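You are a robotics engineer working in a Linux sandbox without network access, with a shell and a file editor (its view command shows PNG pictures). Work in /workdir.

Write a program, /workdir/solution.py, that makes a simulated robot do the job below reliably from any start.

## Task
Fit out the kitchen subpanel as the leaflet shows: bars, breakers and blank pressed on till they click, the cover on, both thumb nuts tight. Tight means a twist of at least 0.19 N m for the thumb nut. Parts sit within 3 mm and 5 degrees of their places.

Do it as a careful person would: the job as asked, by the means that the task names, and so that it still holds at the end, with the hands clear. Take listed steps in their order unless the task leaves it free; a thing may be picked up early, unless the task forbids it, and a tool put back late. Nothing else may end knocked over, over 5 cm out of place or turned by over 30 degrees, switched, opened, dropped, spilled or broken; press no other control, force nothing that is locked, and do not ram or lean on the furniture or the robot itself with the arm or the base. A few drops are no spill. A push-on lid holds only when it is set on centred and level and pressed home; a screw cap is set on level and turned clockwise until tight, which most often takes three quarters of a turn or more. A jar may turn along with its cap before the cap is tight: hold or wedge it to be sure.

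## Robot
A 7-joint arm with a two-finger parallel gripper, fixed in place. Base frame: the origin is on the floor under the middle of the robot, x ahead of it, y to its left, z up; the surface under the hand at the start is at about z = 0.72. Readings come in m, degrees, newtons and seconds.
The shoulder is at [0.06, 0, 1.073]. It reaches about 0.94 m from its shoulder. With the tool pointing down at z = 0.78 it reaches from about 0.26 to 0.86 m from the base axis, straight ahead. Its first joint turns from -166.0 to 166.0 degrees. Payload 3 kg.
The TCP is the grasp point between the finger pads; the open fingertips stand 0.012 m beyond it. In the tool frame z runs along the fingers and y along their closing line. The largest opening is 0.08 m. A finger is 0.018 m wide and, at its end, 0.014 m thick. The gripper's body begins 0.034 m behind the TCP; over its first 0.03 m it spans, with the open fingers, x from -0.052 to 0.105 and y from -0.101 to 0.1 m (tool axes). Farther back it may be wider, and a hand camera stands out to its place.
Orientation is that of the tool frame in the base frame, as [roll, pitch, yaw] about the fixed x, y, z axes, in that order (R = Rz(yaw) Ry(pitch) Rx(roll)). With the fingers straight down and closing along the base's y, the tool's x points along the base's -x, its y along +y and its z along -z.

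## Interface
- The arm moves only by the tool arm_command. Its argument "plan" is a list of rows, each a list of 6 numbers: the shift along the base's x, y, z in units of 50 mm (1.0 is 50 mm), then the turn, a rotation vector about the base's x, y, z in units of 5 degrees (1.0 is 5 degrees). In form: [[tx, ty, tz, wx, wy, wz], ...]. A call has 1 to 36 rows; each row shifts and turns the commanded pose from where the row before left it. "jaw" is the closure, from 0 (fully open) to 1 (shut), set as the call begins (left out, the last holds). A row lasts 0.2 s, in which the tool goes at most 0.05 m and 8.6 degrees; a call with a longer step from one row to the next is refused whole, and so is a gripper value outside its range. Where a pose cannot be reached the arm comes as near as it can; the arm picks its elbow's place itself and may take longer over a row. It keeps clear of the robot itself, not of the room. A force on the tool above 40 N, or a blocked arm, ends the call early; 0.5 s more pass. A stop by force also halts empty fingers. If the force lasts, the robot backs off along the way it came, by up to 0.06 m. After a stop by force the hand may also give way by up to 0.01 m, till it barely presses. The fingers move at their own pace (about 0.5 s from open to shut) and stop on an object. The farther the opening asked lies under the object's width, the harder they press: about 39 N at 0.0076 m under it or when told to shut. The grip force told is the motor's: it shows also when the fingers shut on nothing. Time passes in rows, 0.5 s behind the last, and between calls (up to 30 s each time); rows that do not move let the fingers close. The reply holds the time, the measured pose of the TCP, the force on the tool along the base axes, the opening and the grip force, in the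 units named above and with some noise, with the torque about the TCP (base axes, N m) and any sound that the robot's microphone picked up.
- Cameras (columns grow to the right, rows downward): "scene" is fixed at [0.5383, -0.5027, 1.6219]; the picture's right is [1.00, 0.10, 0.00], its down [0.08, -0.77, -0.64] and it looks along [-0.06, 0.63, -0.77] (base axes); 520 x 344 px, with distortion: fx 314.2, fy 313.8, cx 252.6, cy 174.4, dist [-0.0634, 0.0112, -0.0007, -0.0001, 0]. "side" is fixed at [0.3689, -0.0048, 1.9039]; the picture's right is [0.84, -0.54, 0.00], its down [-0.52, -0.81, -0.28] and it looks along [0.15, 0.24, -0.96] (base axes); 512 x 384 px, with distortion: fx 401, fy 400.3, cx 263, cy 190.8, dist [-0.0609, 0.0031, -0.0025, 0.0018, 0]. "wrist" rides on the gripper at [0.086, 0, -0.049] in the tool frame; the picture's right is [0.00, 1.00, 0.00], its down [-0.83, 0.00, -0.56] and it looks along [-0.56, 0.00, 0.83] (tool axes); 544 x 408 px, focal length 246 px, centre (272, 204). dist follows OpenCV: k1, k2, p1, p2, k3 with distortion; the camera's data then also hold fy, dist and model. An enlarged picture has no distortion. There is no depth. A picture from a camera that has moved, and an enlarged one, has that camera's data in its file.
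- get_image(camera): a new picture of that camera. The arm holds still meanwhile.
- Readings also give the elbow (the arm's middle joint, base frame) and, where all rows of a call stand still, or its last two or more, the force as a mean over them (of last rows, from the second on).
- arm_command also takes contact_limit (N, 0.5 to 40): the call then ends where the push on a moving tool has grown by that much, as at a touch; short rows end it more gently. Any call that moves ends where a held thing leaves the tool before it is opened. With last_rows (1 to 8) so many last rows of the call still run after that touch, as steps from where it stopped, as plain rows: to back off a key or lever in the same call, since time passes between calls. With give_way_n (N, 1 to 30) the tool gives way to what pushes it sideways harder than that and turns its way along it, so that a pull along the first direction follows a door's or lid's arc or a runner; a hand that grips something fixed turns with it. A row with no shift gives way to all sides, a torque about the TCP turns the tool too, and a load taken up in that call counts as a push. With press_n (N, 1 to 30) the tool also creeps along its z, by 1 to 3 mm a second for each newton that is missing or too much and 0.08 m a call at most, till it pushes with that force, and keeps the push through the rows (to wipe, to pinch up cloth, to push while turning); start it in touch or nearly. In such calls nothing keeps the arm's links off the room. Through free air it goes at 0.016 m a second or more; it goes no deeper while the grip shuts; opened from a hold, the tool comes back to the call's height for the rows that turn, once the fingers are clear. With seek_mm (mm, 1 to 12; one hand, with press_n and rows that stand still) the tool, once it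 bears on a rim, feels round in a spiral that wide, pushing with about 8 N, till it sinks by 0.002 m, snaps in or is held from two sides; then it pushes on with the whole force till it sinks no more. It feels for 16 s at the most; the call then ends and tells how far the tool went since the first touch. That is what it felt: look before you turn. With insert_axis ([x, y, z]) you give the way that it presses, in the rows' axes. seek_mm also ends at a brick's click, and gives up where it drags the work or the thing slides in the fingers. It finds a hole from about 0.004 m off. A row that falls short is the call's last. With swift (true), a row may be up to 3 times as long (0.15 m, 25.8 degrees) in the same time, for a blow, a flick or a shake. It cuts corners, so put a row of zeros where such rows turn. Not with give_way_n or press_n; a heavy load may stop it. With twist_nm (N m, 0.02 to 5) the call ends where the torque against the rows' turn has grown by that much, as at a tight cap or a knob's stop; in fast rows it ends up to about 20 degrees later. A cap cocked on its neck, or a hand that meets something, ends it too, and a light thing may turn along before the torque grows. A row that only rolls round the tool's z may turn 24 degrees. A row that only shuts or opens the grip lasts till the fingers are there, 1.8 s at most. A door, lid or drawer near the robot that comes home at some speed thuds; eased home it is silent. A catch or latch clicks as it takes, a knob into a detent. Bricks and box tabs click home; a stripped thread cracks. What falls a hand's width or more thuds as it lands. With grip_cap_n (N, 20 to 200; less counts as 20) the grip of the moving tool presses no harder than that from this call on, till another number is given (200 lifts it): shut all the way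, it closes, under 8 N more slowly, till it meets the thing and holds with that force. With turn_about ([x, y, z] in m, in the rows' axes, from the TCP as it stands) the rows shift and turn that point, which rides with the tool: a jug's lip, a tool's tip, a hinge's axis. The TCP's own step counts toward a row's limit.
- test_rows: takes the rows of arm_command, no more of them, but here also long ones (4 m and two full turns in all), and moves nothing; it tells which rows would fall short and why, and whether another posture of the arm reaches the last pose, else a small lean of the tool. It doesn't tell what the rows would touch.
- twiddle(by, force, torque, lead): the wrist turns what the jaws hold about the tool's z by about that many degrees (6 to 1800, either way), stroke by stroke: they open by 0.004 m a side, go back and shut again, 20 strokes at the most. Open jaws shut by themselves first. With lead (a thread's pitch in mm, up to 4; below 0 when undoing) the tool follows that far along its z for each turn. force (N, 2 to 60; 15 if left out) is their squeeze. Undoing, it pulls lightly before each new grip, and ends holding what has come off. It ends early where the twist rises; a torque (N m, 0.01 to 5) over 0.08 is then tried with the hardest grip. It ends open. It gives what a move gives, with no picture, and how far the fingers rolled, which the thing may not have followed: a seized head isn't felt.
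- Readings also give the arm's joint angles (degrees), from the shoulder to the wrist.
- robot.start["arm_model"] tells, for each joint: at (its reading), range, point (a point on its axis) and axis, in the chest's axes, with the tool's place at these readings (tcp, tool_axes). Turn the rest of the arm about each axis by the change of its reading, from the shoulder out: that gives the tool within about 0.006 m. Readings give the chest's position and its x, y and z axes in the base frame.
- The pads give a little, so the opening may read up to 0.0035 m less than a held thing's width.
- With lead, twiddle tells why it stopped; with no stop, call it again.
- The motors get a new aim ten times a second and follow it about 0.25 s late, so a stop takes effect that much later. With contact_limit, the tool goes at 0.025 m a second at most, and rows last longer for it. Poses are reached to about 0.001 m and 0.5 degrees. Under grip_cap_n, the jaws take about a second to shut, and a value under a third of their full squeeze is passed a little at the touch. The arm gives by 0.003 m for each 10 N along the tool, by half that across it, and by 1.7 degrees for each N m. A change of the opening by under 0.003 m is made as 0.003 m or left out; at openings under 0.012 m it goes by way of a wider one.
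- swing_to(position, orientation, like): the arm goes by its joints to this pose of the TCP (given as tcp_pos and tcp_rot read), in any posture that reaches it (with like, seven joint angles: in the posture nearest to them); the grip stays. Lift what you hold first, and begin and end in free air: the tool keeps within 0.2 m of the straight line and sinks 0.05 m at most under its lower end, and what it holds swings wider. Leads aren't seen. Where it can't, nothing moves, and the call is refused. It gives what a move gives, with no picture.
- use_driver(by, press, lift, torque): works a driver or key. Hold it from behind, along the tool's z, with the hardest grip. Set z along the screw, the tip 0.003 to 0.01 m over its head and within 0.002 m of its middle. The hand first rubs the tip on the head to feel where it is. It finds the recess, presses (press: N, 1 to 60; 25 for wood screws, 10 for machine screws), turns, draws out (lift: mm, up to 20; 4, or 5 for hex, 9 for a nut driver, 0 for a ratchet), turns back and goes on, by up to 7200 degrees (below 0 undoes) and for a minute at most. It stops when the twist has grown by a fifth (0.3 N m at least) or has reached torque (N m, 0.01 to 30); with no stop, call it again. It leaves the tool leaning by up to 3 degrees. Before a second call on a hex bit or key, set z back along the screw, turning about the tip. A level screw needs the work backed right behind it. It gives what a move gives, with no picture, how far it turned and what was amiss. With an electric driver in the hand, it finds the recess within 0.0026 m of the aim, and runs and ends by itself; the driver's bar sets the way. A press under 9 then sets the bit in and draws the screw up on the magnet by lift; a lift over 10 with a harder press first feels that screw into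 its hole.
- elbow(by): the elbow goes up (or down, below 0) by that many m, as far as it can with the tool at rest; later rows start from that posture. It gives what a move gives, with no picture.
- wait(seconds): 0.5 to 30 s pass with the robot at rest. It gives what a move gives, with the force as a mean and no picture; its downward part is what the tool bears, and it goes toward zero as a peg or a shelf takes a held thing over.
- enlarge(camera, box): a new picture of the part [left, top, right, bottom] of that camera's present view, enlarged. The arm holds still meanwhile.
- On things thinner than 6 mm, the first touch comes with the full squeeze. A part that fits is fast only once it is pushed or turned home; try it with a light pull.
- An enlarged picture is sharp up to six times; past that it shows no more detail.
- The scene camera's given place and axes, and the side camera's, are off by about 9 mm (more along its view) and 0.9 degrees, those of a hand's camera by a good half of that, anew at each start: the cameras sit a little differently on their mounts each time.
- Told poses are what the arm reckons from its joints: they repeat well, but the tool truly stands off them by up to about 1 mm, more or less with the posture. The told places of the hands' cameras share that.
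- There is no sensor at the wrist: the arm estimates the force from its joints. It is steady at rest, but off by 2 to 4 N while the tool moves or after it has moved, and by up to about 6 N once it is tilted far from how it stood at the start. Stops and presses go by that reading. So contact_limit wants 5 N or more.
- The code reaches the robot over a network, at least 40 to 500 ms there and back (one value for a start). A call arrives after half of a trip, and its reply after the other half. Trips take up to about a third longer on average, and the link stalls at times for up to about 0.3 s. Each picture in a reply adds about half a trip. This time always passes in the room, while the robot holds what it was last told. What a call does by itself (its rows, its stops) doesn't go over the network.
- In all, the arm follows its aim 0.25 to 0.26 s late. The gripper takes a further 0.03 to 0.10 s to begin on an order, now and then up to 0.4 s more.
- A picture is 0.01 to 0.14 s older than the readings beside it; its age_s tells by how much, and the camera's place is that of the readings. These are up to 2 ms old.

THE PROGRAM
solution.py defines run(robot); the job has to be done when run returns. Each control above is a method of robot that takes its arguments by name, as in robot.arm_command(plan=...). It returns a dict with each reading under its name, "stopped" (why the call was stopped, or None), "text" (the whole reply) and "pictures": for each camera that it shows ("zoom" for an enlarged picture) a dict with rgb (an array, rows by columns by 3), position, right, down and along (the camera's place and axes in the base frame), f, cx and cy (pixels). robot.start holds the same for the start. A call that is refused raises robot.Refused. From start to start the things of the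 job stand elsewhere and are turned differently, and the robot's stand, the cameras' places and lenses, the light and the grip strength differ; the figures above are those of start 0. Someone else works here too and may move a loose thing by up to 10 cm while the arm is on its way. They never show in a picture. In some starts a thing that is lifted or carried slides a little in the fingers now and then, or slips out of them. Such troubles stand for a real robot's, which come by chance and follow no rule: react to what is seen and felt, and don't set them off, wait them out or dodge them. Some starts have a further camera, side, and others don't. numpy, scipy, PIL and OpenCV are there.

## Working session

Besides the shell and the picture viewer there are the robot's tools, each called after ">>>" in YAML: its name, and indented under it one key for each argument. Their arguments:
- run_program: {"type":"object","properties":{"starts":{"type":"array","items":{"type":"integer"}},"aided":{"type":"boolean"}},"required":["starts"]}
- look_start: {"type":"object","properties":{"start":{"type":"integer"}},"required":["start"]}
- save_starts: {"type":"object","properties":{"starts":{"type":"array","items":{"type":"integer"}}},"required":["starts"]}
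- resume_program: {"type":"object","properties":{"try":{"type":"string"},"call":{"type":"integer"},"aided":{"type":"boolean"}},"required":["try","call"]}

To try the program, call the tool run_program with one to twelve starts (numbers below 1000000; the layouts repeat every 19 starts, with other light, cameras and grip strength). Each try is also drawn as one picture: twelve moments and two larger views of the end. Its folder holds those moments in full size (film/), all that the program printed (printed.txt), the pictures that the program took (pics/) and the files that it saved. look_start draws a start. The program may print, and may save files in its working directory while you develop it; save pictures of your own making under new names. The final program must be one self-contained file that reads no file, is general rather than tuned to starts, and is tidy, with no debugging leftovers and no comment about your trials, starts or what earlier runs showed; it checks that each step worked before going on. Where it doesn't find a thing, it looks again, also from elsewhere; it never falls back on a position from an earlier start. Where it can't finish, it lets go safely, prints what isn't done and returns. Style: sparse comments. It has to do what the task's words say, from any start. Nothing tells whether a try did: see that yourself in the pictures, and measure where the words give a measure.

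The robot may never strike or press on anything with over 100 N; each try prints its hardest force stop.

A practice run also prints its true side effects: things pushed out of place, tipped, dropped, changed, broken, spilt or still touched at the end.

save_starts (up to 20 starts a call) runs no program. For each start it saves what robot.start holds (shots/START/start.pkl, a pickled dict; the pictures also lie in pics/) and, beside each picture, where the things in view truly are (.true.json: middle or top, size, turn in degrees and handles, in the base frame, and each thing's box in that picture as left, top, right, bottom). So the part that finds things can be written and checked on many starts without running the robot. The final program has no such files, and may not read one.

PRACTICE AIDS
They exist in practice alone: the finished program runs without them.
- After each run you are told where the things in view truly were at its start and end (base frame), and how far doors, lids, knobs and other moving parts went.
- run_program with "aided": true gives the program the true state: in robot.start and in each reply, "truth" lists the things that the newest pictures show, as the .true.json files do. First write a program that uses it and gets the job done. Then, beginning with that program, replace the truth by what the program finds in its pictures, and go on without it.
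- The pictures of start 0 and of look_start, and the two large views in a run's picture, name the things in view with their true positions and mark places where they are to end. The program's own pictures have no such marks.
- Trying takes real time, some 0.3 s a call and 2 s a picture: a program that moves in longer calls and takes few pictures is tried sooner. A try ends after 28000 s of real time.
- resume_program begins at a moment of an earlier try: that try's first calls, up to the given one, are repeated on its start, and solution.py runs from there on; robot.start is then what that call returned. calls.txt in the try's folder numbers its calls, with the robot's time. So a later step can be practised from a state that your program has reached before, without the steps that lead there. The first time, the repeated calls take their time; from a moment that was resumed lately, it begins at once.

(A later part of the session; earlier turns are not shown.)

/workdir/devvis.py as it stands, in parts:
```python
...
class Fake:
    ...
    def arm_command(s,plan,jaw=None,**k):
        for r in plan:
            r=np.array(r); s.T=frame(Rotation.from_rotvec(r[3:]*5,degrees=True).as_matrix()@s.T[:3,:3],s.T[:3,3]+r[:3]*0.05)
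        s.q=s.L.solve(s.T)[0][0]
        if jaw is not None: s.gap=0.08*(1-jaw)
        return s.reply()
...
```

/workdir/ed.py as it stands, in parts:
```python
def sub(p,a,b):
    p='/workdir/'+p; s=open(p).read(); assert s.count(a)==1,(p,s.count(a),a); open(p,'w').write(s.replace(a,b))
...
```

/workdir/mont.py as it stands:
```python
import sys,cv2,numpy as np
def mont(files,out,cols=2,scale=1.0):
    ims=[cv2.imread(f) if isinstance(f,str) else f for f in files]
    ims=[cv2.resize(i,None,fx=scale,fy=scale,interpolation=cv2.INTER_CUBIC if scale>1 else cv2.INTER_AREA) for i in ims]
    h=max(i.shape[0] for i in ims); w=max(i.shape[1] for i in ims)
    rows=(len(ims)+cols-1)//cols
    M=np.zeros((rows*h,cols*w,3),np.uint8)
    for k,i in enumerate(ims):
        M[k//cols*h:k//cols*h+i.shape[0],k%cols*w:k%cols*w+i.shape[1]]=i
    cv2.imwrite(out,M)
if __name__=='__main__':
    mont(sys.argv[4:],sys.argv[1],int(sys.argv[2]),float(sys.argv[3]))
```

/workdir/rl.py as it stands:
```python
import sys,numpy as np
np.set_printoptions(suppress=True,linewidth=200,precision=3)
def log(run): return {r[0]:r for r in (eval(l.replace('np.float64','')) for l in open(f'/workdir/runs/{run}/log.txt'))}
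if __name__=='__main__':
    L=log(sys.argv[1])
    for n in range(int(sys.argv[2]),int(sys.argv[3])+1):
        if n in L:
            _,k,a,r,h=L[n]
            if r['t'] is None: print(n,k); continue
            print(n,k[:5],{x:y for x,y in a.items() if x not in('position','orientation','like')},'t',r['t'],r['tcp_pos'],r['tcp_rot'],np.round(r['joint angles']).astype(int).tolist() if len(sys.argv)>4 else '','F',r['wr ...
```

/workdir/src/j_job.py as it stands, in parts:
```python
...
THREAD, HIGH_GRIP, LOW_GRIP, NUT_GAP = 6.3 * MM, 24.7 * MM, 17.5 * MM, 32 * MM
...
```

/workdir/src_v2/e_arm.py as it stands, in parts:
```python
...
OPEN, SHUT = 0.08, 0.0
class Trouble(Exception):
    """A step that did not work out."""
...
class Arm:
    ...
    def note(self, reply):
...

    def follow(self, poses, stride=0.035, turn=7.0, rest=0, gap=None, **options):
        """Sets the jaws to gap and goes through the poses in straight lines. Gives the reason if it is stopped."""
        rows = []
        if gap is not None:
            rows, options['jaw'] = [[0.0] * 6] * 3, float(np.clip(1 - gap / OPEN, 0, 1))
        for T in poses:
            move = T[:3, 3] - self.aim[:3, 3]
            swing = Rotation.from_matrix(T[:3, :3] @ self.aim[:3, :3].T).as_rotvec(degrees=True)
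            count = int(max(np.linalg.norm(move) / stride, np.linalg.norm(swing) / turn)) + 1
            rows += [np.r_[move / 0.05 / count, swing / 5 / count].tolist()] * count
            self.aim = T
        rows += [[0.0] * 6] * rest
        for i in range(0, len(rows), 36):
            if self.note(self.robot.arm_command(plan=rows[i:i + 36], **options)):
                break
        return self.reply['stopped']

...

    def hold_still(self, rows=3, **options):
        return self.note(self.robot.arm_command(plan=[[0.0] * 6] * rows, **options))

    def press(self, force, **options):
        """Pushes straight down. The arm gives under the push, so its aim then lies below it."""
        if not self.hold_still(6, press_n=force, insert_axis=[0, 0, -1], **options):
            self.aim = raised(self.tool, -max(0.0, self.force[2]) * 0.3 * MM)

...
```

```bash
cd /workdir && cat src/j_job.py src/z_run.py; cat x_lib.py x_trace.py x_all.py build.sh
```

```text
# ---------------------------------------------------------------- the job

def slot(number):
    return shift((number - 5) * PITCH * MM, 0, (BED + 1.5) * MM)


STEPS = [(GROUND_BAR, shift(0, -PINS * MM, (FLOOR + 0.5) * MM)), (NEUTRAL_BAR, shift(0, PINS * MM, (FLOOR + 0.5) * MM)),
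         (DOUBLE, slot(1.5)), (RED_BREAKER, slot(3)), (BLUE_BREAKER, slot(4)),
         (YELLOW_BREAKER, slot(6)), (YELLOW_BREAKER, slot(7)), (RED_BREAKER, slot(8)), (BLUE_BREAKER, slot(9)),
         (COVER, shift(z=LEDGE * MM)),
         (NUT, shift(-STUD * MM, 0, (LEDGE + SHEET) * MM)), (NUT, shift(STUD * MM, 0, (LEDGE + SHEET) * MM)),
         (BLANK, shift(z=(LEDGE + SHEET - 4) * MM))]
CROWN = Shape(STUDS + [Solid(apply(seat, solid.corners) / MM) for kind, seat in STEPS if kind in BREAKERS
                       for solid in kind.shape.solids[1:]], [circle(x, 0, 79.8, 2.1) for x in (-STUD, STUD)], step=1.2)
THREAD, HIGH_GRIP, LOW_GRIP, NUT_GAP = 6.3 * MM, 24.7 * MM, 17.5 * MM, 32 * MM
TIGHT = 0.19


class Fitter(Handler):
    """Fits the parts into the panel."""

    current = None

    def get_bearings(self):
        far = self.find_panel()
        self.take_stock(far + self.survey(*WIDE_SURVEY), 0.55)
        if self.lacking():
            self.take_stock(self.survey(*CLOSE_SURVEY), 0.52)

    def plan(self, kind, seats):
        """The next move for a part of this kind. It is looked at closely before anything roundabout is done for it."""
        self.search(kind)
        loose = sorted(self.loose(kind), key=lambda t: (t is not self.current, t.rest > 0))
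        for way in (self.next_move, self.awkward_move, self.way_to_clear):
            for thing in loose:
                move = way(thing, seats)
                if move:
                    return move
            for thing in loose:
                if not thing.confirmed:
                    self.inspect(thing)
                    return self.plan(kind, seats)
        for thing in loose:
            thing.confirmed = False
        raise Trouble(f'the {kind.name} cannot be got at')

    def fetch(self, kind, seats):
        """Takes a part upright, regripping it as needed. Gives the seat that it can be brought to."""
        seen = None
        for _ in range(20):
            thing, grip, spot = self.plan(kind, seats)
            self.current = thing
            if thing is not seen:
                seen = thing if self.inspect(thing) else None
            elif spot is not None:
                self.take(thing, grip)
                self.set_down(spot)
                seen = None
            elif thing.rest:
                self.roll(thing, grip)
                seen = None
            else:
                self.take(thing, grip)
                return inv(self.panel) @ self.at_seat(kind, [grip], seats)[grip]
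        raise Trouble(f'the {kind.name} would not stand up')

    def sight(self, seat):
        """The tool pose that brings the held part to its seat, from one picture of both."""
        kind = self.held.kind
        inside = kind in BARS + BREAKERS
        view = self.look_at_hand(apply(self.panel @ seat, (box(70, 60, 1) if inside else box(40, 30, 1)).corners))
        others = [(t.kind.bulk, t.pose) for t in self.things if t.fitted and (inside or t.kind not in BREAKERS)]
        others.append((kind.shape, self.arm.tool @ self.in_hand))
        panel, agreement = fit([view], PANEL.shape if inside else CROWN, self.panel, slack(2, 0.2, 0.01, 0.2), (2, 1.2, 0.8, 0.6), others)
        self.local = panel if agreement > (0.5 if inside else 0.65) else self.panel
        self.panel_agreement = agreement
        sag = inv(self.arm.tool) @ self.arm.aim if kind is COVER else UPRIGHT
        return self.local @ seat @ inv(self.in_hand) @ sag

    def lower_to(self, seat, high, low, aside=0.0):
        """Brings the held part down beside its neighbours and then onto its seat."""
        arm, beside = self.arm, shift(aside) @ seat
        self.travel(raised(self.panel @ beside @ inv(self.in_hand), high))
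        goal = self.sight(beside)
        if arm.follow([raised(goal, high), raised(goal, low)], contact_limit=8):
            raise Trouble(f'the {self.held.kind.name} met something over its place')
        goal = self.sight(seat)
        arm.follow([raised(goal, low)], rest=1)
        arm.follow([raised(goal, -4 * MM)], stride=0.0015, contact_limit=6)
        self.check_hold()

    def height_over(self, seat):
        return (self.arm.tool @ self.in_hand)[2, 3] - (self.panel @ seat)[2, 3]

    def press_till_click(self, snaps):
        arm = self.arm
        for force in (12, 20, 28, 34):
            if arm.snaps == snaps:
                arm.press(force)
        arm.follow([arm.tool])
        return arm.snaps > snaps

    def leave(self, seat):
        thing = self.held
        self.let_go(self.width + (4.5 if thing.kind in BARS else 8) * MM, 0.08)
        thing.pose, thing.fitted = self.panel @ seat, True

    def snap_in(self, seat):
        arm, kind, snaps = self.arm, self.held.kind, self.arm.snaps
        self.lower_to(seat, *((0.04, 0.017) if kind is BLANK else (0.078, 0.013)), 2.5 * MM * (kind in BREAKERS))
        if arm.snaps == snaps and self.height_over(seat) > 4 * MM:
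            arm.press(12, seek_mm=4)
        if not self.press_till_click(snaps):
            raise Trouble(f'the {kind.name} did not click')
        self.leave(seat)

    def lay_on(self, seat):
        """Lowers the cover over the breakers and the studs."""
        for feel in (False, True, True):
            self.lower_to(seat, 0.05, 0.022)
            if feel and self.height_over(seat) > 2.5 * MM:
                self.arm.press(10, seek_mm=4)
            self.look_at_hand()
            corners = apply(inv(self.panel @ seat) @ self.arm.tool @ self.in_hand, rectangle(STUD * MM, 0.05, 0))
            if corners[:, 2].max() < 4.5 * MM:
                return self.leave(seat)
            self.arm.follow([raised(self.arm.tool, 0.003), raised(self.arm.tool, 0.035)], stride=0.008)
        raise Trouble('the cover does not go on')

    def over_stud(self, seat):
        """The tool's pose at the foot of a stud, with the fingers beside the breakers and room to turn."""
        hands = [self.panel @ shift(*seat[:3, 3]) @ spin(EZ, yaw) @ DOWN for yaw in (0, 180)]
        postures, reached = self.linkage.solve([raised(T, 0.03) @ spin(EZ, a) for T in hands for a in (-45, 45)])
        costs = self.linkage.strain(postures) + 100 * ~reached + abs(postures[:, 6] - self.linkage.easy[6].mean()) / 10
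        return hands[costs.reshape(2, 2).sum(1).argmin()]

    def start_nut(self, seat):
        """Sets the nut on the tip of its stud and gives it a first turn."""
        arm, thing = self.arm, self.held
        yaw = heading((inv(self.panel) @ self.over_stud(seat))[:3, 1]) + 15 - heading(self.in_hand[1])
        start = shift(*seat[:3, 3] + THREAD * EZ) @ spin(EZ, yaw)
        self.lower_to(start, 0.035, 0.02)
        for feel in (True, True, False):
            self.look_at_hand()
            if self.height_over(start) < (1.8 if feel else 2.3) * MM:
                break
            if not feel:
                raise Trouble('the nut does not find its stud')
            arm.press(8, seek_mm=4)
            arm.follow([arm.tool])
        arm.follow([raised(arm.aim, -1.5 * MM) @ spin(EZ, 30)])
        self.held, thing.pose, thing.fitted = None, self.panel @ seat, True

    def screw_down(self, seat):
        arm, hand = self.arm, self.local @ inv(self.panel) @ self.over_stud(seat)
        if np.linalg.norm((arm.tool - hand)[:3, 3]) > 0.04:
            arm.jaws(NUT_GAP)
            self.travel(raised(hand, 0.07))
        try:
            self.run_down(hand)
            self.tighten(hand)
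        finally:
            arm.follow([raised(arm.aim, 0.02), raised(hand, 0.09)], gap=NUT_GAP, stride=0.02)

    def nut_height(self, hand):
        """How far the nut on this stud still stands over the cover."""
        arm, foot = self.arm, hand @ DOWN
        arm.follow([raised(hand, HIGH_GRIP)], gap=NUT_GAP, turn=20)
        view = self.view(apply(foot, box(22, 22, (-4, 26)).corners))
        T, agreement = max((fit_part([view], NUT, raised(foot, z * MM), slack(1, 5, 0.3, 10), (3, 2, 1, 0.6))
                            for z in (0, 3, 6)), key=lambda f: f[1])
        if agreement < 0.6:
            self.forget(self.occupant(inv(self.panel) @ foot))
            raise Trouble('the nut is not on its stud')
        return T[2, 3] - foot[2, 3]

    def run_down(self, hand):
        """Spins the nut down by quarter turns, with the fingertips above the breakers."""
        arm, high, before = self.arm, raised(hand, HIGH_GRIP), np.inf
        for _ in range(6):
            height = self.nut_height(hand)
            if height < (0.6 if before - height > 0.3 * MM else 1.3) * MM:
                return
            for _ in range(int(min(4 * height / MM + 1, 14))):
                arm.follow([high @ spin(EZ, -45)], gap=NUT_GAP, turn=20)
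                if arm.follow([high @ spin(EZ, 45)], gap=SHUT, turn=12) or arm.gap < 0.02:
                    break
            before = height
        raise Trouble('the nut does not run down')

    def stroke(self, hand, gap):
        """A short turn with the fingers deep beside the nut. Gives the twists and the openings along it."""
        arm, low, readings = self.arm, raised(hand, LOW_GRIP), []
        arm.follow([low @ spin(EZ, -20)], gap=NUT_GAP, stride=0.005)
        arm.jaws(gap)
        for yaw in range(-16, 21, 4):
            arm.follow([low @ spin(EZ, yaw)])
            readings.append((arm.reply['wrist_torque'][2], arm.gap))
        return np.transpose(readings)

    def tighten(self, hand):
        """The nut is tight when the wrist feels it and the pads ride over its corners."""
        idle, signs = self.stroke(hand, NUT_GAP)[0].mean(), 0
        for _ in range(16):
            twists, gaps = self.stroke(hand, SHUT)
            felt, rise = np.sort(twists)[-3:].mean() - idle, (gaps - np.minimum.accumulate(gaps)).max()
            signs += felt > TIGHT + (0.06 if rise > 0.5 * MM else 0.25)
            if signs == 2:
                return
        raise Trouble('the nut does not get tight')

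    def occupant(self, seat):
        place = (self.panel @ seat)[:3, 3]
        return next((t for t in self.things if t.fitted and np.linalg.norm(t.pose[:3, 3] - place) < 3 * MM
                     and t.kind is not COVER), None)

    def clear_sides(self, seat):
        """Moves off the small parts that could not be got at with the cover on."""
        for thing in self.loose(NUT) + self.loose(BLANK):
            covered = Obstacles(self.bodies(thing) + [(COVER.bulk, self.panel @ seat), (STAND, UPRIGHT)], self.panel)
            grips = grips_at(thing.kind, thing.rest)
            if thing in self.things and not self.usable(thing.pose, grips, covered, 1, 5 * MM) and self.inspect(thing):
                wishes = dict(rest=thing.rest, then=[grip for grip in grips if grip.final or thing.rest])
                move = (self.way_to_move(thing, grips, **wishes)
                        or self.way_to_move(thing, awkward_grips_at(thing.kind, thing.rest), **wishes))
                if move:
                    self.take(*move[:2])
                    self.set_down(move[2])

    def press_home(self):
        """Presses on again what has been heard to pop off."""
        arm, covered = self.arm, any(t.kind is COVER and t.fitted for t in self.things)
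        kinds = BREAKERS + (BLANK,) + (() if covered else BARS)
        for thing in sorted(self.things, key=lambda t: np.linalg.norm(t.centre - arm.tool[:3, 3])):
            if arm.pops and thing.fitted and thing.kind in kinds:
                grips = [grip for grip in grips_at(thing.kind, 0) if grip.final]
                for grip in list(self.at_seat(thing.kind, grips, [thing.pose]))[-1:]:
                    goal = raised(thing.pose @ grip.pose, 5 * MM * (thing.kind in BREAKERS))
                    arm.jaws(grip.width + 8 * MM)
                    self.travel(raised(goal, LIFT))
                    self.descend(goal)
                    arm.jaws(SHUT)
                    arm.pops -= self.press_till_click(arm.snaps)
                    self.let_go(grip.width + 8 * MM)
        arm.pops = 0

    def install(self, kind, seat):
        if kind is COVER:
            self.clear_sides(seat)
        if not (kind is NUT and self.occupant(seat)):
            put = {COVER: self.lay_on, NUT: self.start_nut}.get(kind, self.snap_in)
            put(self.fetch(kind, self.ways_in(kind, seat)))
        if kind is NUT:
            self.screw_down(seat)

    def ways_in(self, kind, seat):
        return [self.panel @ seat @ spin(EZ, yaw) for yaw in range(0, 360, 180 if kind in BARS else max(kind.period, 90))]

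    def recover(self):
        """Gets the hand free and empty after a trouble."""
        arm, thing = self.arm, self.held
        if thing and arm.gap < self.width - 3 * MM:
            thing.pose, self.held = arm.tool @ self.in_hand, None
            self.forget(thing)
        low = self.ground + (0.17 if self.held else 0.12) - arm.tool[2, 3]
        if low > 0:
            arm.follow([raised(arm.aim, low)], stride=0.02)
        if self.held:
            spot = self.free_spot(thing, self.grip, self.taken_rest)
            if spot is None:
                raise Trouble(f'there is no room to set the {thing.kind.name} down')
            self.set_down(spot)

    def persist(self, action, *args):
        """Does something, clearing up and trying again after each trouble."""
        for attempt in range(12):
            try:
                if attempt:
                    self.recover()
                return action(*args)
            except Trouble as trouble:
                last = trouble
                print(f'Trying again: {trouble}.')
        raise last

    def carry_out(self, kind, seat):
        self.persist(self.install, kind, seat)
        self.persist(self.press_home)

    def stand_back(self):
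        """Sets down what is still held and takes the hand clear."""
        arm = self.arm
        with contextlib.suppress(Trouble):
            self.persist(self.recover)
        with contextlib.suppress(Trouble):
            self.travel(self.linkage.forward(self.overhead(arm.q))[0][0])


def run(robot):
    fitter, done = Fitter(robot), 0
    try:
        fitter.get_bearings()
        for kind, seat in STEPS:
            fitter.carry_out(kind, seat)
            done += 1
    except Trouble as trouble:
        print(f'Giving up: {trouble}. Not fitted: {", ".join(kind.name for kind, _ in STEPS[done:])}.')
    else:
        print('The subpanel is fitted out.')
    if fitter.panel is not None:
        fitter.stand_back()

import pickle,time
np.set_printoptions(suppress=True,linewidth=160,precision=4)
def tw(T): return (untwist(T)*[1e3,1e3,1e3,57.3,57.3,57.3]).round(1)
def dump(name,views,**k):
    pickle.dump(dict(views=[dict(rgb=v.rgb.astype(np.uint8),f=v.f,middle=v.middle,told=v.told,tool=v.tool,gap=v.gap) for v in views],**k),open(name+'.pkl','wb'))
KINDS={k.name:k for k in list(STOCK)+[LEAFLET]}
def restore(j,s):
    L=pickle.load(open(f'/workdir/lay/{s}.pkl','rb')); j.panel=L['panel']; j.arm.mount[:]=L['mount']; j.wood=L['wood']
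    j.things=[Thing(KINDS[n],T) for n,T in L['things']]
def pick(j,name,i=0): return [t for t in j.things if t.kind.name.startswith(name)][i]
def note(*a):
    with open('trace.txt','a') as o: print(*a,file=o)
def trace(cls,name,fmt):
    f=getattr(cls,name)
    def g(self,*a,**k):
        try: r=f(self,*a,**k)
        except Trouble as e:
            note(f'  {name}: TROUBLE {e} n{getattr(self,"arm",self).robot.n}'); raise
        o=fmt(self,r,*a)
        if o: note(f'  {name}',o,f'n{getattr(self,"arm",self).robot.n}')
        return r
    setattr(cls,name,g)
def where(j,t): return f"{t.kind.name[:3]} {(apply(inv(j.panel),t.centre)[:2]*1e3).round()} rest{t.rest}"
class Counting:
    def __init__(s,r,n=0): s._r=r; s.n=n; s.start=r.start; s.Refused=r.Refused
    def __getattr__(s,k):
        f=getattr(s._r,k)
        def g(**a):
            s.n+=1; r=f(**a)
            with open('log.txt','a') as o: o.write(repr((s.n,k,{x:(len(y) if x=='plan' else np.round(y,3).tolist() if isinstance(y,list) else y) for x,y in a.items()},{x:r.get(x) for x in ('t','tcp_pos','tcp_rot','joint angles','wrist_force','wrist_torque','finger_gap','stopped')},[l for l in r.get('text','').split('\n') if l.startswith('heard') or 'short' in l]))+'\n')
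            return r
        return g
def save(j,tag):
    r=j.arm.robot
    pickle.dump(dict(n=r.n,start=r.start,aim=j.arm.aim,panel=j.panel,mount=j.arm.mount,wood=j.wood,things=[(t.kind.name,t.pose,t.fitted) for t in j.things],
        held=j.things.index(j.held) if j.held else None,in_hand=j.in_hand,width=getattr(j,'width',0),local=getattr(j,'local',None)),open(f'ck_{tag}.pkl','wb')); note('checkpoint',tag,r.n)
def resume(robot,path):
    L=pickle.load(open('/workdir/runs/'+path+'.pkl','rb')); r=Counting(robot,L['n']); r.start=L['start']; j=Fitter(r)
    j.arm.hold_still(1); j.arm.aim=L['aim']; j.panel=L['panel']; j.arm.mount[:]=L['mount']; j.wood=L['wood']; j.things=[]
    for n,T,f in L['things']: j.things.append(Thing(KINDS[n],T)); j.things[-1].fitted=f
    j.held=None if L['held'] is None else j.things[L['held']]; j.in_hand=L['in_hand']; j.width=L['width']; j.local=L['local']; j.current=None; j.agreement=0
    return j
def extra(a): return [l[:110] for l in a.reply['text'].split('\n') if not l.startswith(('mean','t:','tcp_','wrist_','finger_','grip_','joint','elbow','chest'))]
trace(Looker,'inspect',lambda j,r,t:f'{r} {where(j,t)}')
trace(Looker,'forget',lambda j,r,t:f'{where(j,t)}')
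trace(Handler,'take',lambda j,r,t,g:f'tilt {np.degrees(np.arccos(-j.arm.tool[2,2])):.0f} w {g.width*1e3:.1f} gap {j.arm.gap*1e3:.1f} grip {j.arm.reply["grip_force"]} F {j.arm.force[2]}')
trace(Handler,'set_down',lambda j,r,s:f'tilt {np.degrees(np.arccos(-j.arm.tool[2,2])):.0f} ag {getattr(j,"agreement",0):.2f} inhand {tw(j.in_hand@j.grip.pose)}')
trace(Handler,'roll',lambda j,r,t,g:'done')
trace(Fitter,'sight',lambda j,r,s:f'hand {j.agreement:.2f} {tw(j.in_hand@j.grip.pose)} panel {j.panel_agreement:.2f} {tw(inv(j.panel)@j.local)[[0,1,5]]}')
trace(Fitter,'lower_to',lambda j,r,seat,*a:f'touch {j.height_over(seat)*1e3:.1f}')
trace(Arm,'press',lambda a,r,n:f'{n} z {a.tool[2,3]*1e3:.1f} F {a.force[2]} snaps {a.snaps} pops {a.pops}')
trace(Fitter,'nut_height',lambda j,r,h:f'{r*1e3:.1f}')
trace(Fitter,'stroke',lambda j,r,*a:f'{(r[0]*100).round().astype(int)} {(r[1]*1e4-240).round().astype(int)}')
trace(Mover,'route',lambda j,r,g:len(r[1])>1 and f'via {len(r[1])}')

_run=run
_gb=Fitter.get_bearings
def gb(j):
    _gb(j); note('stock',[where(j,t) for t in j.things],'lacking',[k.name for k in j.lacking()]); save(j,'0'); j.count=0
Fitter.get_bearings=gb
_co=Fitter.carry_out
def co(j,kind,seat):
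    note(kind.name); _co(j,kind,seat); j.count+=1; save(j,str(j.count))
Fitter.carry_out=co
def run(robot):
    import resource
    _run(Counting(robot)); note('cpu',round(time.process_time()),'MB',resource.getrusage(0).ru_maxrss//1024)
#!/bin/bash
# usage: build.sh [tail.py]  -> solution.py
cd /workdir; cat src/[a-y]_*.py ${1:-src/z_run.py} ${@:2} > solution.py; python3 -m py_compile solution.py && wc -l solution.py
```

```bash
cd /workdir && cp -r src src_v3 && cat t_slip.py && python3 t_slip.py 028 2>&1 | tail -40; ls runs | tail -20; nproc; free -g
```

```text
from rl import *
import glob,re
for d in sorted(glob.glob(f'runs/{sys.argv[1]}_start*')):
    run=d.split('/')[-1]
    try: L=log(run); T=open(d+'/trace.txt').read().split('\n')
    except Exception: continue
    for n,(_,k,a,r,h) in L.items():
        if 'left the tool' in (r['stopped'] or ''):
            g=max(m for m in L if m<n and L[m][2].get('jaw')==1.0)
            after=[l.strip() for l in T if re.search(r'inspect|forget',l) and int(l.split(' n')[-1])>=n][:2]
            print(run[9:],n,f"dt {r['t']-L[g][3]['t']:.1f} calls {n-g} lift {(r['tcp_pos'][2]-L[g][3]['tcp_pos'][2])*1e3:.0f} moved {np.linalg.norm(np.subtract(r['tcp_pos'],L[g][3]['tcp_pos'])[:2])*1e3:.0f}",k[:5],h,'|',' > '.join(re.sub(r' +',' ',x) for x in after))
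0 389 dt 2.7 calls 2 lift 106 moved 0 arm_c ['heard: thud'] | forget red [-525. -54.] rest2 n389 > inspect True red [-507. -48.] rest2 n394
0 528 dt 1.5 calls 1 lift 54 moved 1 arm_c [] | forget blu [-402. -6.] rest0 n528 > inspect True blu [-378. -1.] rest2 n534
0 740 dt 1.5 calls 1 lift 54 moved 0 arm_c [] | forget thu [ 277. -130.] rest0 n740 > inspect True thu [ 276. -129.] rest0 n746
0 754 dt 2.5 calls 2 lift 80 moved 1 arm_c [] | forget thu [ 277. -130.] rest0 n754 > inspect True thu [ 253. -172.] rest0 n760
10 477 dt 5.9 calls 3 lift 177 moved 189 swing ['heard: thud'] | forget thu [266. -83.] rest0 n477 > inspect True cov [347. 41.] rest0 n483
4 514 dt 5.6 calls 3 lift 109 moved 181 swing ['heard: thud'] | forget blu [-259. 41.] rest2 n514 > inspect True blu [-227. 96.] rest2 n519
5 102 dt 1.4 calls 1 lift 55 moved 0 arm_c [] | forget gro [-601. -131.] rest0 n102 > inspect True gro [-533. -135.] rest1 n110
5 279 dt 1.3 calls 1 lift 53 moved 0 arm_c [] | forget red [-349. 120.] rest0 n279 > inspect True red [-349. 121.] rest0 n285
5 336 dt 5.8 calls 3 lift 94 moved 36 swing [] | forget blu [-361. 135.] rest0 n336 > inspect True blu [-102. -188.] rest2 n342
5 388 dt 1.2 calls 1 lift 54 moved 0 arm_c [] | forget blu [374. -79.] rest0 n388 > inspect True blu [379. -78.] rest0 n394
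7 79 dt 3.8 calls 2 lift 41 moved 189 swing [] | forget gro [-599. 94.] rest0 n79 > inspect True gro [-597. 94.] rest0 n90
8 98 dt 4.8 calls 3 lift 114 moved 143 swing [] | forget gro [-238. 35.] rest0 n98 > inspect True gro [-280. 21.] rest1 n103
8 114 dt 5.8 calls 4 lift 40 moved 107 arm_c [] | forget gro [-375. -55.] rest1 n114 > inspect True gro [-399. -54.] rest1 n123
8 355 dt 1.5 calls 1 lift 55 moved 1 arm_c [] | forget blu [-301. -30.] rest2 n355 > inspect True blu [-342. -214.] rest2 n361
8 454 dt 1.7 calls 1 lift 55 moved 0 arm_c [] | forget yel [-504. -87.] rest2 n454 > inspect True yel [-487. -99.] rest2 n460
8 598 dt 5.6 calls 3 lift 98 moved 67 swing [] | forget blu [-344. -81.] rest0 n598 > inspect True blu [-329. -3.] rest2 n604
027_start2
027_start3
027_start4
027_start5
027_start6
027_start7
027_start8
027_start9
028_start0
028_start10
028_start11
028_start12
028_start2
028_start3
028_start4
028_start5
028_start6
028_start7
028_start8
028_start9
2
               total        used        free      shared  buff/cache   available
Mem:               3           0           3           0           0           3
Swap:              0           0           0
```

```bash
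cd /workdir; cat ed.py replay.py showc.py rl.py t_way.py; ls runs/028* | head -40
```

```text
def sub(p,a,b):
    p='/workdir/'+p; s=open(p).read(); assert s.count(a)==1,(p,s.count(a),a); open(p,'w').write(s.replace(a,b))
def between(p,a,b,new):
    p='/workdir/'+p; s=open(p).read(); i=s.index(a); k=s.index(b,i) if b else len(s); open(p,'w').write(s[:i]+new+s[k:])
exec(open('/workdir/devvis.py').read())
import rl
def picture(f):
    d=json.load(open(f[:-3]+'json')); d['rgb']=cv2.imread(f)[:,:,::-1].copy(); return d
def pics(run): return sorted((f for f in glob.glob(f'/workdir/runs/{run}/pics/*.png') if 'scene' not in f and 'side' not in f and '/000_' not in f),key=lambda f:int(f.split('/')[-1].split('_')[0]))
class Replay:
    class Refused(Exception): pass
    def __init__(s,run,start):
        s.start=pickle.load(open(f'/workdir/shots/{start}/start.pkl','rb')); s.L=rl.log(run); s.P=pics(run); s.n=0; s.k=0
    def __getattr__(s,name):
        def f(**a):
            s.n+=1; _,k,_,r,h=s.L[s.n]; assert k==name,(s.n,k,name)
            if k in('get_image','enlarge'): s.k+=1; return {'pictures':{'wrist' if k=='get_image' else 'zoom':picture(s.P[s.k-1])}}
            return dict(r,text='\n'.join(h))
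        return f
def views_by_call(run,mount,wood):
    L=rl.log(run); P=iter(pics(run)); out={}; last=None
    for n in sorted(L):
        _,k,_,r,h=L[n]
        if k in('get_image','enlarge'): out[n]=(next(P),last)
        else: last=r
    def get(n):
        f,r=out[n]; v=View(picture(f),frame(Rotation.from_euler('xyz',r['tcp_rot'],degrees=True).as_matrix(),r['tcp_pos']),r['finger_gap'],mount); v.maps=tone_maps(v.rgb,wood); return v
    return get,sorted(out)
exec(open('/workdir/replay.py').read())
import sys
ims=[]
for arg in sys.argv[3:]:
    run,ns=arg.split(':'); L=rl.log(run); P=dict(zip([n for n in sorted(L) if L[n][1] in('get_image','enlarge')],pics(run)))
    for n in eval('['+ns+']'):
        n=max(m for m in P if m<=n); im=cv2.resize(cv2.imread(P[n]),(544,408)); cv2.putText(im,f'{run[9:]}:{n}',(3,24),0,0.8,(0,255,255),2); ims.append(im)
mont(ims,'/workdir/v/a.png',int(sys.argv[1]),float(sys.argv[2]))
import sys,numpy as np
np.set_printoptions(suppress=True,linewidth=200,precision=3)
def log(run): return {r[0]:r for r in (eval(l.replace('np.float64','')) for l in open(f'/workdir/runs/{run}/log.txt'))}
if __name__=='__main__':
    L=log(sys.argv[1])
    for n in range(int(sys.argv[2]),int(sys.argv[3])+1):
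        if n in L:
            _,k,a,r,h=L[n]
            if r['t'] is None: print(n,k); continue
            print(n,k[:5],{x:y for x,y in a.items() if x not in('position','orientation','like')},'t',r['t'],r['tcp_pos'],r['tcp_rot'],np.round(r['joint angles']).astype(int).tolist() if len(sys.argv)>4 else '','F',r['wrist_force'],'Mz',r['wrist_torque'][2],'gap',r['finger_gap'],(r['stopped'] or '')[:70],h or '')
exec(open('/workdir/replay.py').read())
KINDS={k.name:k for k in list(STOCK)+[LEAFLET]}
def resume_replay(run,start,ck):
    L=pickle.load(open(f'runs/{run}/ck_{ck}.pkl','rb')); r=Replay(run,start); r.n=L['n']; r.k=sum(1 for n in r.L if n<=r.n and r.L[n][1] in('get_image','enlarge'))
    j=Fitter(r); j.arm.note(dict(r.L[r.n][3],text='')); j.arm.aim=L['aim']; j.panel=L['panel']; j.arm.mount[:]=L['mount']; j.wood=L['wood']
    for n,T,f in L['things']: j.things.append(Thing(KINDS[n],T)); j.things[-1].fitted=f
    return j
if __name__=='__main__':
  for s,ck in ((7,8),(12,5),(8,4)):
    j=resume_replay(f'028_start{s}',s,ck); u=Handler.usable
    def us(self,pose,grips,ob,count=6,margin=3*MM):
        r=u(self,pose,grips,ob,count,margin)
        if margin==MM and not r:
            T=pose@grips[0].pose; q,ok=self.linkage.solve([T,raised(T,LIFT)]); t=self.current
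            print(s,'reach',ok,'rooms',[round(ob.room(sh,U,.012)*1e3,1) for sh,U in fingers(T,grips[0].gap)+[(PALM,T)]],'low',[round(ob.overhead(sh,U)*1e3,1) for sh,U in fingers(T,grips[0].gap)+[(PALM,T)]],'thing low',round(ob.overhead(t.kind.shape,pose)*1e3,1),'tilt',np.degrees(np.arccos(pose[2,:3]@t.kind.rests[t.rest][2,:3])).round(1))
        return r
    Handler.usable=us
    try: j.carry_out(*STEPS[ck])
    except Exception as e: print(type(e),e)
    Handler.usable=u
runs/028_start0:
calls.txt
ck_0.pkl
ck_1.pkl
ck_10.pkl
ck_11.pkl
ck_2.pkl
ck_3.pkl
ck_4.pkl
ck_5.pkl
ck_6.pkl
ck_7.pkl
ck_8.pkl
ck_9.pkl
film
film.png
log.txt
pics
printed.txt
solution.py
trace.txt

runs/028_start10:
calls.txt
ck_0.pkl
ck_1.pkl
ck_10.pkl
ck_11.pkl
ck_2.pkl
ck_3.pkl
ck_4.pkl
ck_5.pkl
ck_6.pkl
ck_7.pkl
ck_8.pkl
ck_9.pkl
film
film.png
log.txt
pics
```

```bash
cd /workdir && cat > e1.py <<'EOF'
from ed import *
# refused calls become troubles; long turning rows only for pure rolls
sub('src/e_arm.py','''            count = int(max(np.linalg.norm(move) / stride, np.linalg.norm(swing) / turn)) + 1
''','''            only_rolls = np.linalg.norm(move) < 1e-6 and np.linalg.norm(np.cross(swing, T[:3, 2])) < 1e-3
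            count = int(max(np.linalg.norm(move) / stride, np.linalg.norm(swing) / (roll if only_rolls else 7))) + 1
''')
sub('src/e_arm.py','def follow(self, poses, stride=0.035, turn=7.0, rest=0,','def follow(self, poses, stride=0.035, roll=7.0, rest=0,')
sub('src/e_arm.py','''            if self.note(self.robot.arm_command(plan=rows[i:i + 36], **options)):
''','''            if self.command(rows[i:i + 36], **options):
''')
sub('src/e_arm.py','''    def follow(self''','''    def command(self, rows, **options):
        try:
            return self.note(self.robot.arm_command(plan=rows, **options))
        except self.robot.Refused as refusal:
            self.aim = self.tool
            raise Trouble(f'a move was refused ({refusal})')

    def follow(self''')
sub('src/e_arm.py','''    def hold_still(self, rows=3, **options):
        return self.note(self.robot.arm_command(plan=[[0.0] * 6] * rows, **options))

''','')
sub('src/e_arm.py','if not self.hold_still(6, press_n','if not self.command([[0.0] * 6] * 6, press_n')
sub('x_lib.py','j.arm.hold_still(1)','j.arm.command([[0.0]*6])')
sub('src/j_job.py','gap=NUT_GAP, turn=20)\n        view','gap=NUT_GAP, roll=20)\n        view')
sub('src/j_job.py','-45)], gap=NUT_GAP, turn=20)','-45)], gap=NUT_GAP, roll=20)')
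sub('src/j_job.py','gap=SHUT, turn=12)','gap=SHUT, roll=12)')
sub('src/j_job.py','(12, 20, 28, 34)','(12, 20, 26, 30)')
EOF
python3 e1.py; grep -n "turn=" src/*.py; grep -n "" runs/028_start3/trace.txt | tail -22 | cut -c1-170; grep -h -A8 '^blank' runs/028_start*/trace.txt | grep sight | cut -c1-120; python3 showc.py 3 0.8 028_start0:759,760,746 028_start10:483,480,481
```

```text
136:  sight hand 1.00 [ 1.2  0.2  0.1  0.1 -0.2  0. ] panel 0.93 [ 0.3  0.1 -0. ] n609
137:  lower_to touch 3.0 n611
138:  press 8 z 816.6 F 8.29 snaps 9 pops 0 n613
139:  nut_height 5.8 n618
140:  nut_height 2.4 n648
141:  nut_height 0.1 n670
142:  stroke [ 7  8 -3 -7 -3 -7 -6 -1 -6 -6] [83 83 83 83 83 83 83 83 83 83] n682
143:  stroke [-8  9 44 63 43 38 30 31 20 10] [11  3  3  3 11 15 18 22 22 22] n694
144:  stroke [  8 -21 -15  30  41  34  29  13  16   9] [15 11  3  3 11 15 18 18 22 22] n706
145:checkpoint 12 707
146:blank
147:  inspect True bla [-192.  123.] rest0 n712
148:  take tilt 36 w 33.4 gap 33.4 grip 31.8 F -2.1 n720
149:  set_down tilt 34 ag 0.80 inhand [ 1.7  0.  -0.3  0.1  2.5 -0.1] n728
150:  inspect True bla [-276.   -4.] rest0 n731
151:  take tilt 0 w 33.4 gap 33.4 grip 31.6 F -0.8 n738
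152:  sight hand 0.76 [-2.2  0.1  1.9 -0.   2.4  0.1] panel 0.87 [ 0.2  0.1 -0. ] n742
153:  sight hand 0.88 [-2.9  0.2  2.5  0.1  6.9  0.2] panel 0.99 [ 0.2  0.4 -0. ] n744
154:  lower_to touch 0.9 n746
155:  press 12 z 809.9 F 10.55 snaps 9 pops 0 n747
156:  press 20 z 809.6 F 19.14 snaps 9 pops 0 n748
157:  press 28 z 809.4 F 27.24 snaps 9 pops 0 n749
  sight hand 0.97 [-1.6 -0.1  1.5 -0.  -3.2 -0.2] panel 0.85 [ 0.1 -0.1 -0. ] n780
  sight hand 0.96 [-1.1 -0.1  1.3  0.  -3.1 -0.2] panel 0.99 [ 0.1 -0.2  0. ] n782
  sight hand 0.93 [-2.7  0.1  1.4  0.2 -2.7 -0.2] panel 0.83 [-0.   0.1  0. ] n920
  sight hand 0.96 [-1.9  0.2  0.9  0.2 -2.8 -0.2] panel 0.99 [ 0.2 -0.  -0. ] n922
  sight hand 0.95 [-1.5 -0.2  2.  -0.2 -2.5  0.1] panel 0.82 [0.1 0.  0. ] n836
  sight hand 0.97 [-0.8 -0.2  1.7 -0.3 -2.4  0.1] panel 0.93 [-0.4  0.4  0. ] n838
  sight hand 0.76 [-2.2  0.1  1.9 -0.   2.4  0.1] panel 0.87 [ 0.2  0.1 -0. ] n742
  sight hand 0.88 [-2.9  0.2  2.5  0.1  6.9  0.2] panel 0.99 [ 0.2  0.4 -0. ] n744
  sight hand 0.92 [-1.  -0.2  0.5 -0.2 -2.7 -0. ] panel 0.83 [ 0.4  0.4 -0. ] n881
  sight hand 0.96 [-0.4 -0.2  0.2 -0.3 -3.5  0. ] panel 0.98 [0.2 0.3 0. ] n883
  sight hand 0.98 [-0.9  0.1  5.6 -0.  -3.2 -0. ] panel 0.85 [ 0.3 -0.  -0. ] n953
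  sight hand 0.97 [-1.3  0.1  6.1 -0.  -2.2 -0. ] panel 0.97 [ 0.1 -0.1 -0. ] n955
  sight hand 0.93 [-2.   0.   1.7 -0.1 -3.   0.1] panel 0.84 [0.1 0.1 0. ] n758
  sight hand 0.96 [-1.5 -0.   1.5 -0.2 -3.3  0.1] panel 0.98 [ 0.3  0.3 -0. ] n760
  sight hand 0.95 [-1.2 -0.2  0.8 -0.3 -3.3  0.2] panel 0.90 [-0.3  0.1  0. ] n964
  sight hand 0.95 [-0.3 -0.2  0.4 -0.4 -3.5  0.3] panel 0.99 [ 0.4 -0.1 -0. ] n966
  sight hand 0.95 [-0.9 -0.1  0.9 -0.1 -2.6 -0.2] panel 0.84 [0. 0. 0.] n776
  sight hand 0.97 [-0.3 -0.2  0.6 -0.2 -2.4 -0.1] panel 0.99 [-0.  -0.2  0. ] n778
```

View /workdir/v/a.png

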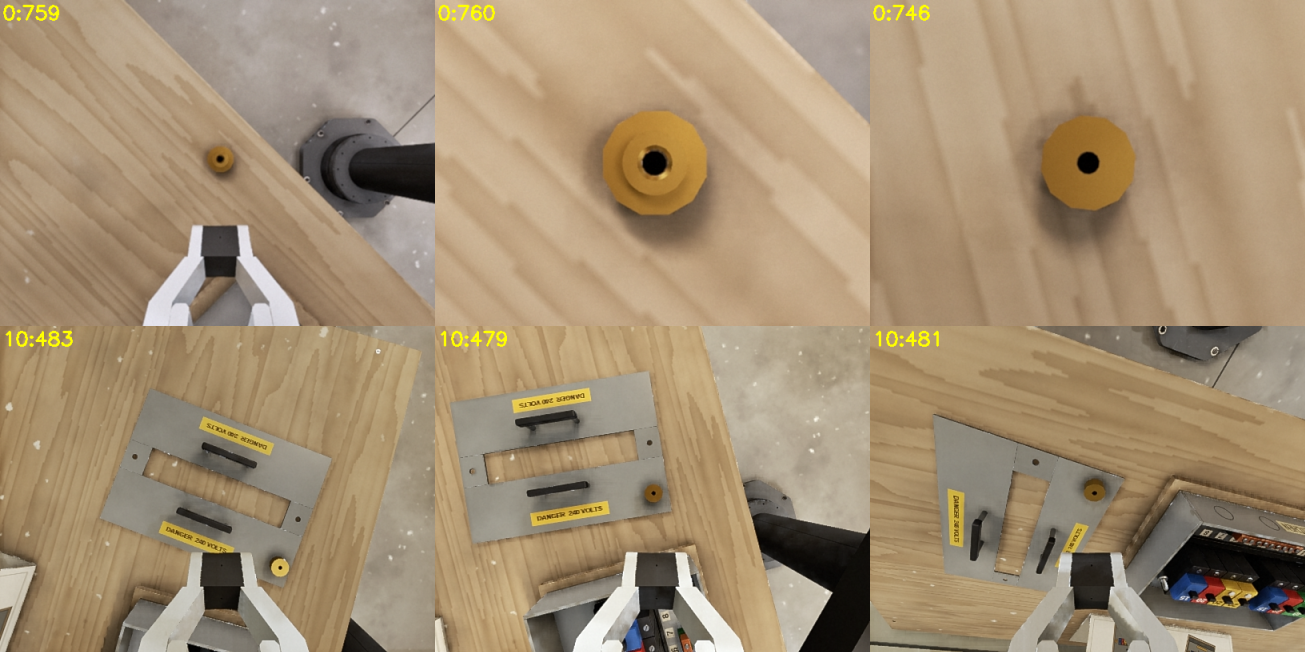

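```bash
cd /workdir && cat devvis.py; grep -A14 '^blank' runs/028_start2/trace.txt | cut -c1-120;  grep -A8 '^blank' runs/028_start4/trace.txt | cut -c1-120; python3 showc.py 3 0.8 028_start2:836,838,826,829 028_start3:742,744
```

```text
for f in sorted(__import__('glob').glob('/workdir/src/[a-y]_*.py')): exec(compile(open(f).read(),f,'exec'))
import pickle,glob,json,time
from mont import mont
def load(run,mount=None):
    mount=np.eye(4) if mount is None else mount
    return [View(l['pic'],frame(Rotation.from_euler('xyz',l['tcp_rot'],degrees=True).as_matrix(),l['tcp_pos']),l['gap'],mount) for l in pickle.load(open(f'runs/{run}/log.pkl','rb'))]
def startview(s):
    d=pickle.load(open(f'shots/{s}/start.pkl','rb')); return View(d['pictures']['wrist'],frame(Rotation.from_euler('xyz',d['tcp_rot'],degrees=True).as_matrix(),d['tcp_pos']),0.08,np.eye(4))
PAL=np.array([[90,70,40],[0,0,0],[255,0,0],[0,80,255],[0,220,0],[255,255,0],[255,120,0],[255,0,255],[255,255,255],[140,140,140]],np.uint8)
def tonepic(v):
    m=v.maps[...,:10]/255*[.8,1,1,1,1,1.02,1,1,1.05,.9]; o=PAL[m.argmax(2)]; o[m.max(2)<0.4]=(0,160,160); return o[:,:,::-1].copy()
def draw(v,items,s=2):
    im=cv2.resize(v.rgb.astype(np.uint8)[:,:,::-1],None,fx=s,fy=s,interpolation=cv2.INTER_CUBIC)
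    for sh,T in items:
        e=Edges(v,sh,T,[])
        if len(e.index)<3: continue
        for p in v.project(apply(T,sh.points[e.index])): cv2.circle(im,tuple(((p+0.5)*s*8-4).astype(int)),5,(255,255,0),-1,cv2.LINE_AA,3)
    return im
def tw(T): return (untwist(T)*[1e3,1e3,1e3,57.3,57.3,57.3]).round(2)
np.set_printoptions(suppress=True,linewidth=160,precision=4)
def mkview(d,mount):
    v=View.__new__(View); v.rgb=d['rgb']; v.smooth=cv2.GaussianBlur(np.sqrt(v.rgb+np.float32(8))*2048,(0,0),0.8).astype(np.uint16)
    v.f,v.middle,v.told,v.tool,v.gap=d['f'],d['middle'],d['told'],d['tool'],d['gap']; v.mount=mount; v.size=np.array(v.rgb.shape[1::-1]); v.maps=None; return v
def survey(path):
    d=pickle.load(open(path,'rb')); V=[mkview(x,d['mount']) for x in d['views']]
    for v in V: v.maps=tone_maps(v.rgb,d['wood'])
    return V,d
def bgr(v): return v.rgb.astype(np.uint8)[:,:,::-1].copy()
class Fake:
    class Refused(Exception): pass
    def __init__(s,n):
        s.start=pickle.load(open(f'/workdir/shots/{n%19}/start.pkl','rb')); s.L=Linkage(s.start); s.q=np.array(s.start['joint angles']); s.T=s.L.forward(s.q)[0][0]; s.gap=0.08; s.n=0
    def reply(s):
        s.n+=1
        return {'stopped':None,'text':'','t':0,'tcp_pos':s.T[:3,3].tolist(),'tcp_rot':Rotation.from_matrix(s.T[:3,:3]).as_euler('xyz',degrees=True).tolist(),'joint angles':s.q.tolist(),'finger_gap':s.gap,'wrist_force':[0,0,0],'wrist_torque':[0,0,0],'grip_force':0}
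    def swing_to(s,position,orientation,like):
        s.T=frame(Rotation.from_euler('xyz',orientation,degrees=True).as_matrix(),position); s.q=np.array(like); return s.reply()
    def arm_command(s,plan,jaw=None,**k):
        for r in plan:
            r=np.array(r); s.T=frame(Rotation.from_rotvec(r[3:]*5,degrees=True).as_matrix()@s.T[:3,:3],s.T[:3,3]+r[:3]*0.05)
        s.q=s.L.solve(s.T)[0][0]
        if jaw is not None: s.gap=0.08*(1-jaw)
        return s.reply()
def picviews(run,mount):
    V=[]
    for f in sorted(glob.glob(f'runs/{run}/pics/*.json')):
        if 'true' in f or 'scene' in f or 'side' in f or '/000_' in f: continue
        c=json.load(open(f)); c['rgb']=cv2.imread(f[:-4]+'png')[:,:,::-1]; v=View(c,np.eye(4),0.08,mount); V.append(v)
    cam=Arm(Fake(0)).camera
    for v in V: v.tool=v.told@inv(cam)
    return V
SURV={s:glob.glob(f'/workdir/runs/*_start{s}/survey.pkl') for s in range(19)}
SURV={s:sorted(f)[-1] for s,f in SURV.items() if f}
def truth(s):
    seen={}
    for c in ['side','scene','wrist']:
        for t in json.load(open(f'/workdir/shots/{s%19}/pics/000_{c}.true.json'))['things']: seen[(t['name'],tuple(t['centre']))]=t
    return list(seen.values())
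def bench_wood(V,panel):
    pts=apply(panel,[(x,y,0) for x in np.arange(-.6,.6,.02) for y in np.arange(-.18,.2,.02) if abs(x)>.2]); px=[]
    for v in V:
        uv=v.project(pts); ok=v.inside(uv,2); px.append(v.rgb[uv[ok,1].astype(int),uv[ok,0].astype(int)])
    px=np.vstack(px); r,g,b=px.T; w=(r-b)/(r+1); return np.median(px[(r>g)&(g>b)&(r>70)&(w<.6)&(w>np.median(w)*.8)],0)
blank
  inspect True bla [-488.   86.] rest0 n808
  take tilt 20 w 9.8 gap 9.4 grip 32.1 F 1.1 n815
  set_down tilt 20 ag 0.90 inhand [-1.4 -0.   0.3 -0.1 -0.1  0. ] n822
  inspect True bla [-349.  -79.] rest0 n825
  take tilt 0 w 33.4 gap 33.3 grip 32.7 F -0.4 n832
  sight hand 0.95 [-1.5 -0.2  2.  -0.2 -2.5  0.1] panel 0.82 [0.1 0.  0. ] n836
  sight hand 0.97 [-0.8 -0.2  1.7 -0.3 -2.4  0.1] panel 0.93 [-0.4  0.4  0. ] n838
  lower_to touch 0.3 n840
  press 12 z 808.7 F 11.11 snaps 9 pops 0 n841
  press 20 z 807.4 F 18.49 snaps 10 pops 0 n842
checkpoint 13 845
cpu 91 MB 190
blank
  inspect True bla [-505. -144.] rest0 n871
  take tilt 0 w 33.4 gap 33.4 grip 34.4 F 0.2 n878
  sight hand 0.92 [-1.  -0.2  0.5 -0.2 -2.7 -0. ] panel 0.83 [ 0.4  0.4 -0. ] n881
  sight hand 0.96 [-0.4 -0.2  0.2 -0.3 -3.5  0. ] panel 0.98 [0.2 0.3 0. ] n883
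  lower_to touch 0.6 n885
  press 12 z 807.1 F 10.47 snaps 9 pops 0 n886
  press 20 z 805.8 F 19.07 snaps 10 pops 0 n887
checkpoint 13 890
```

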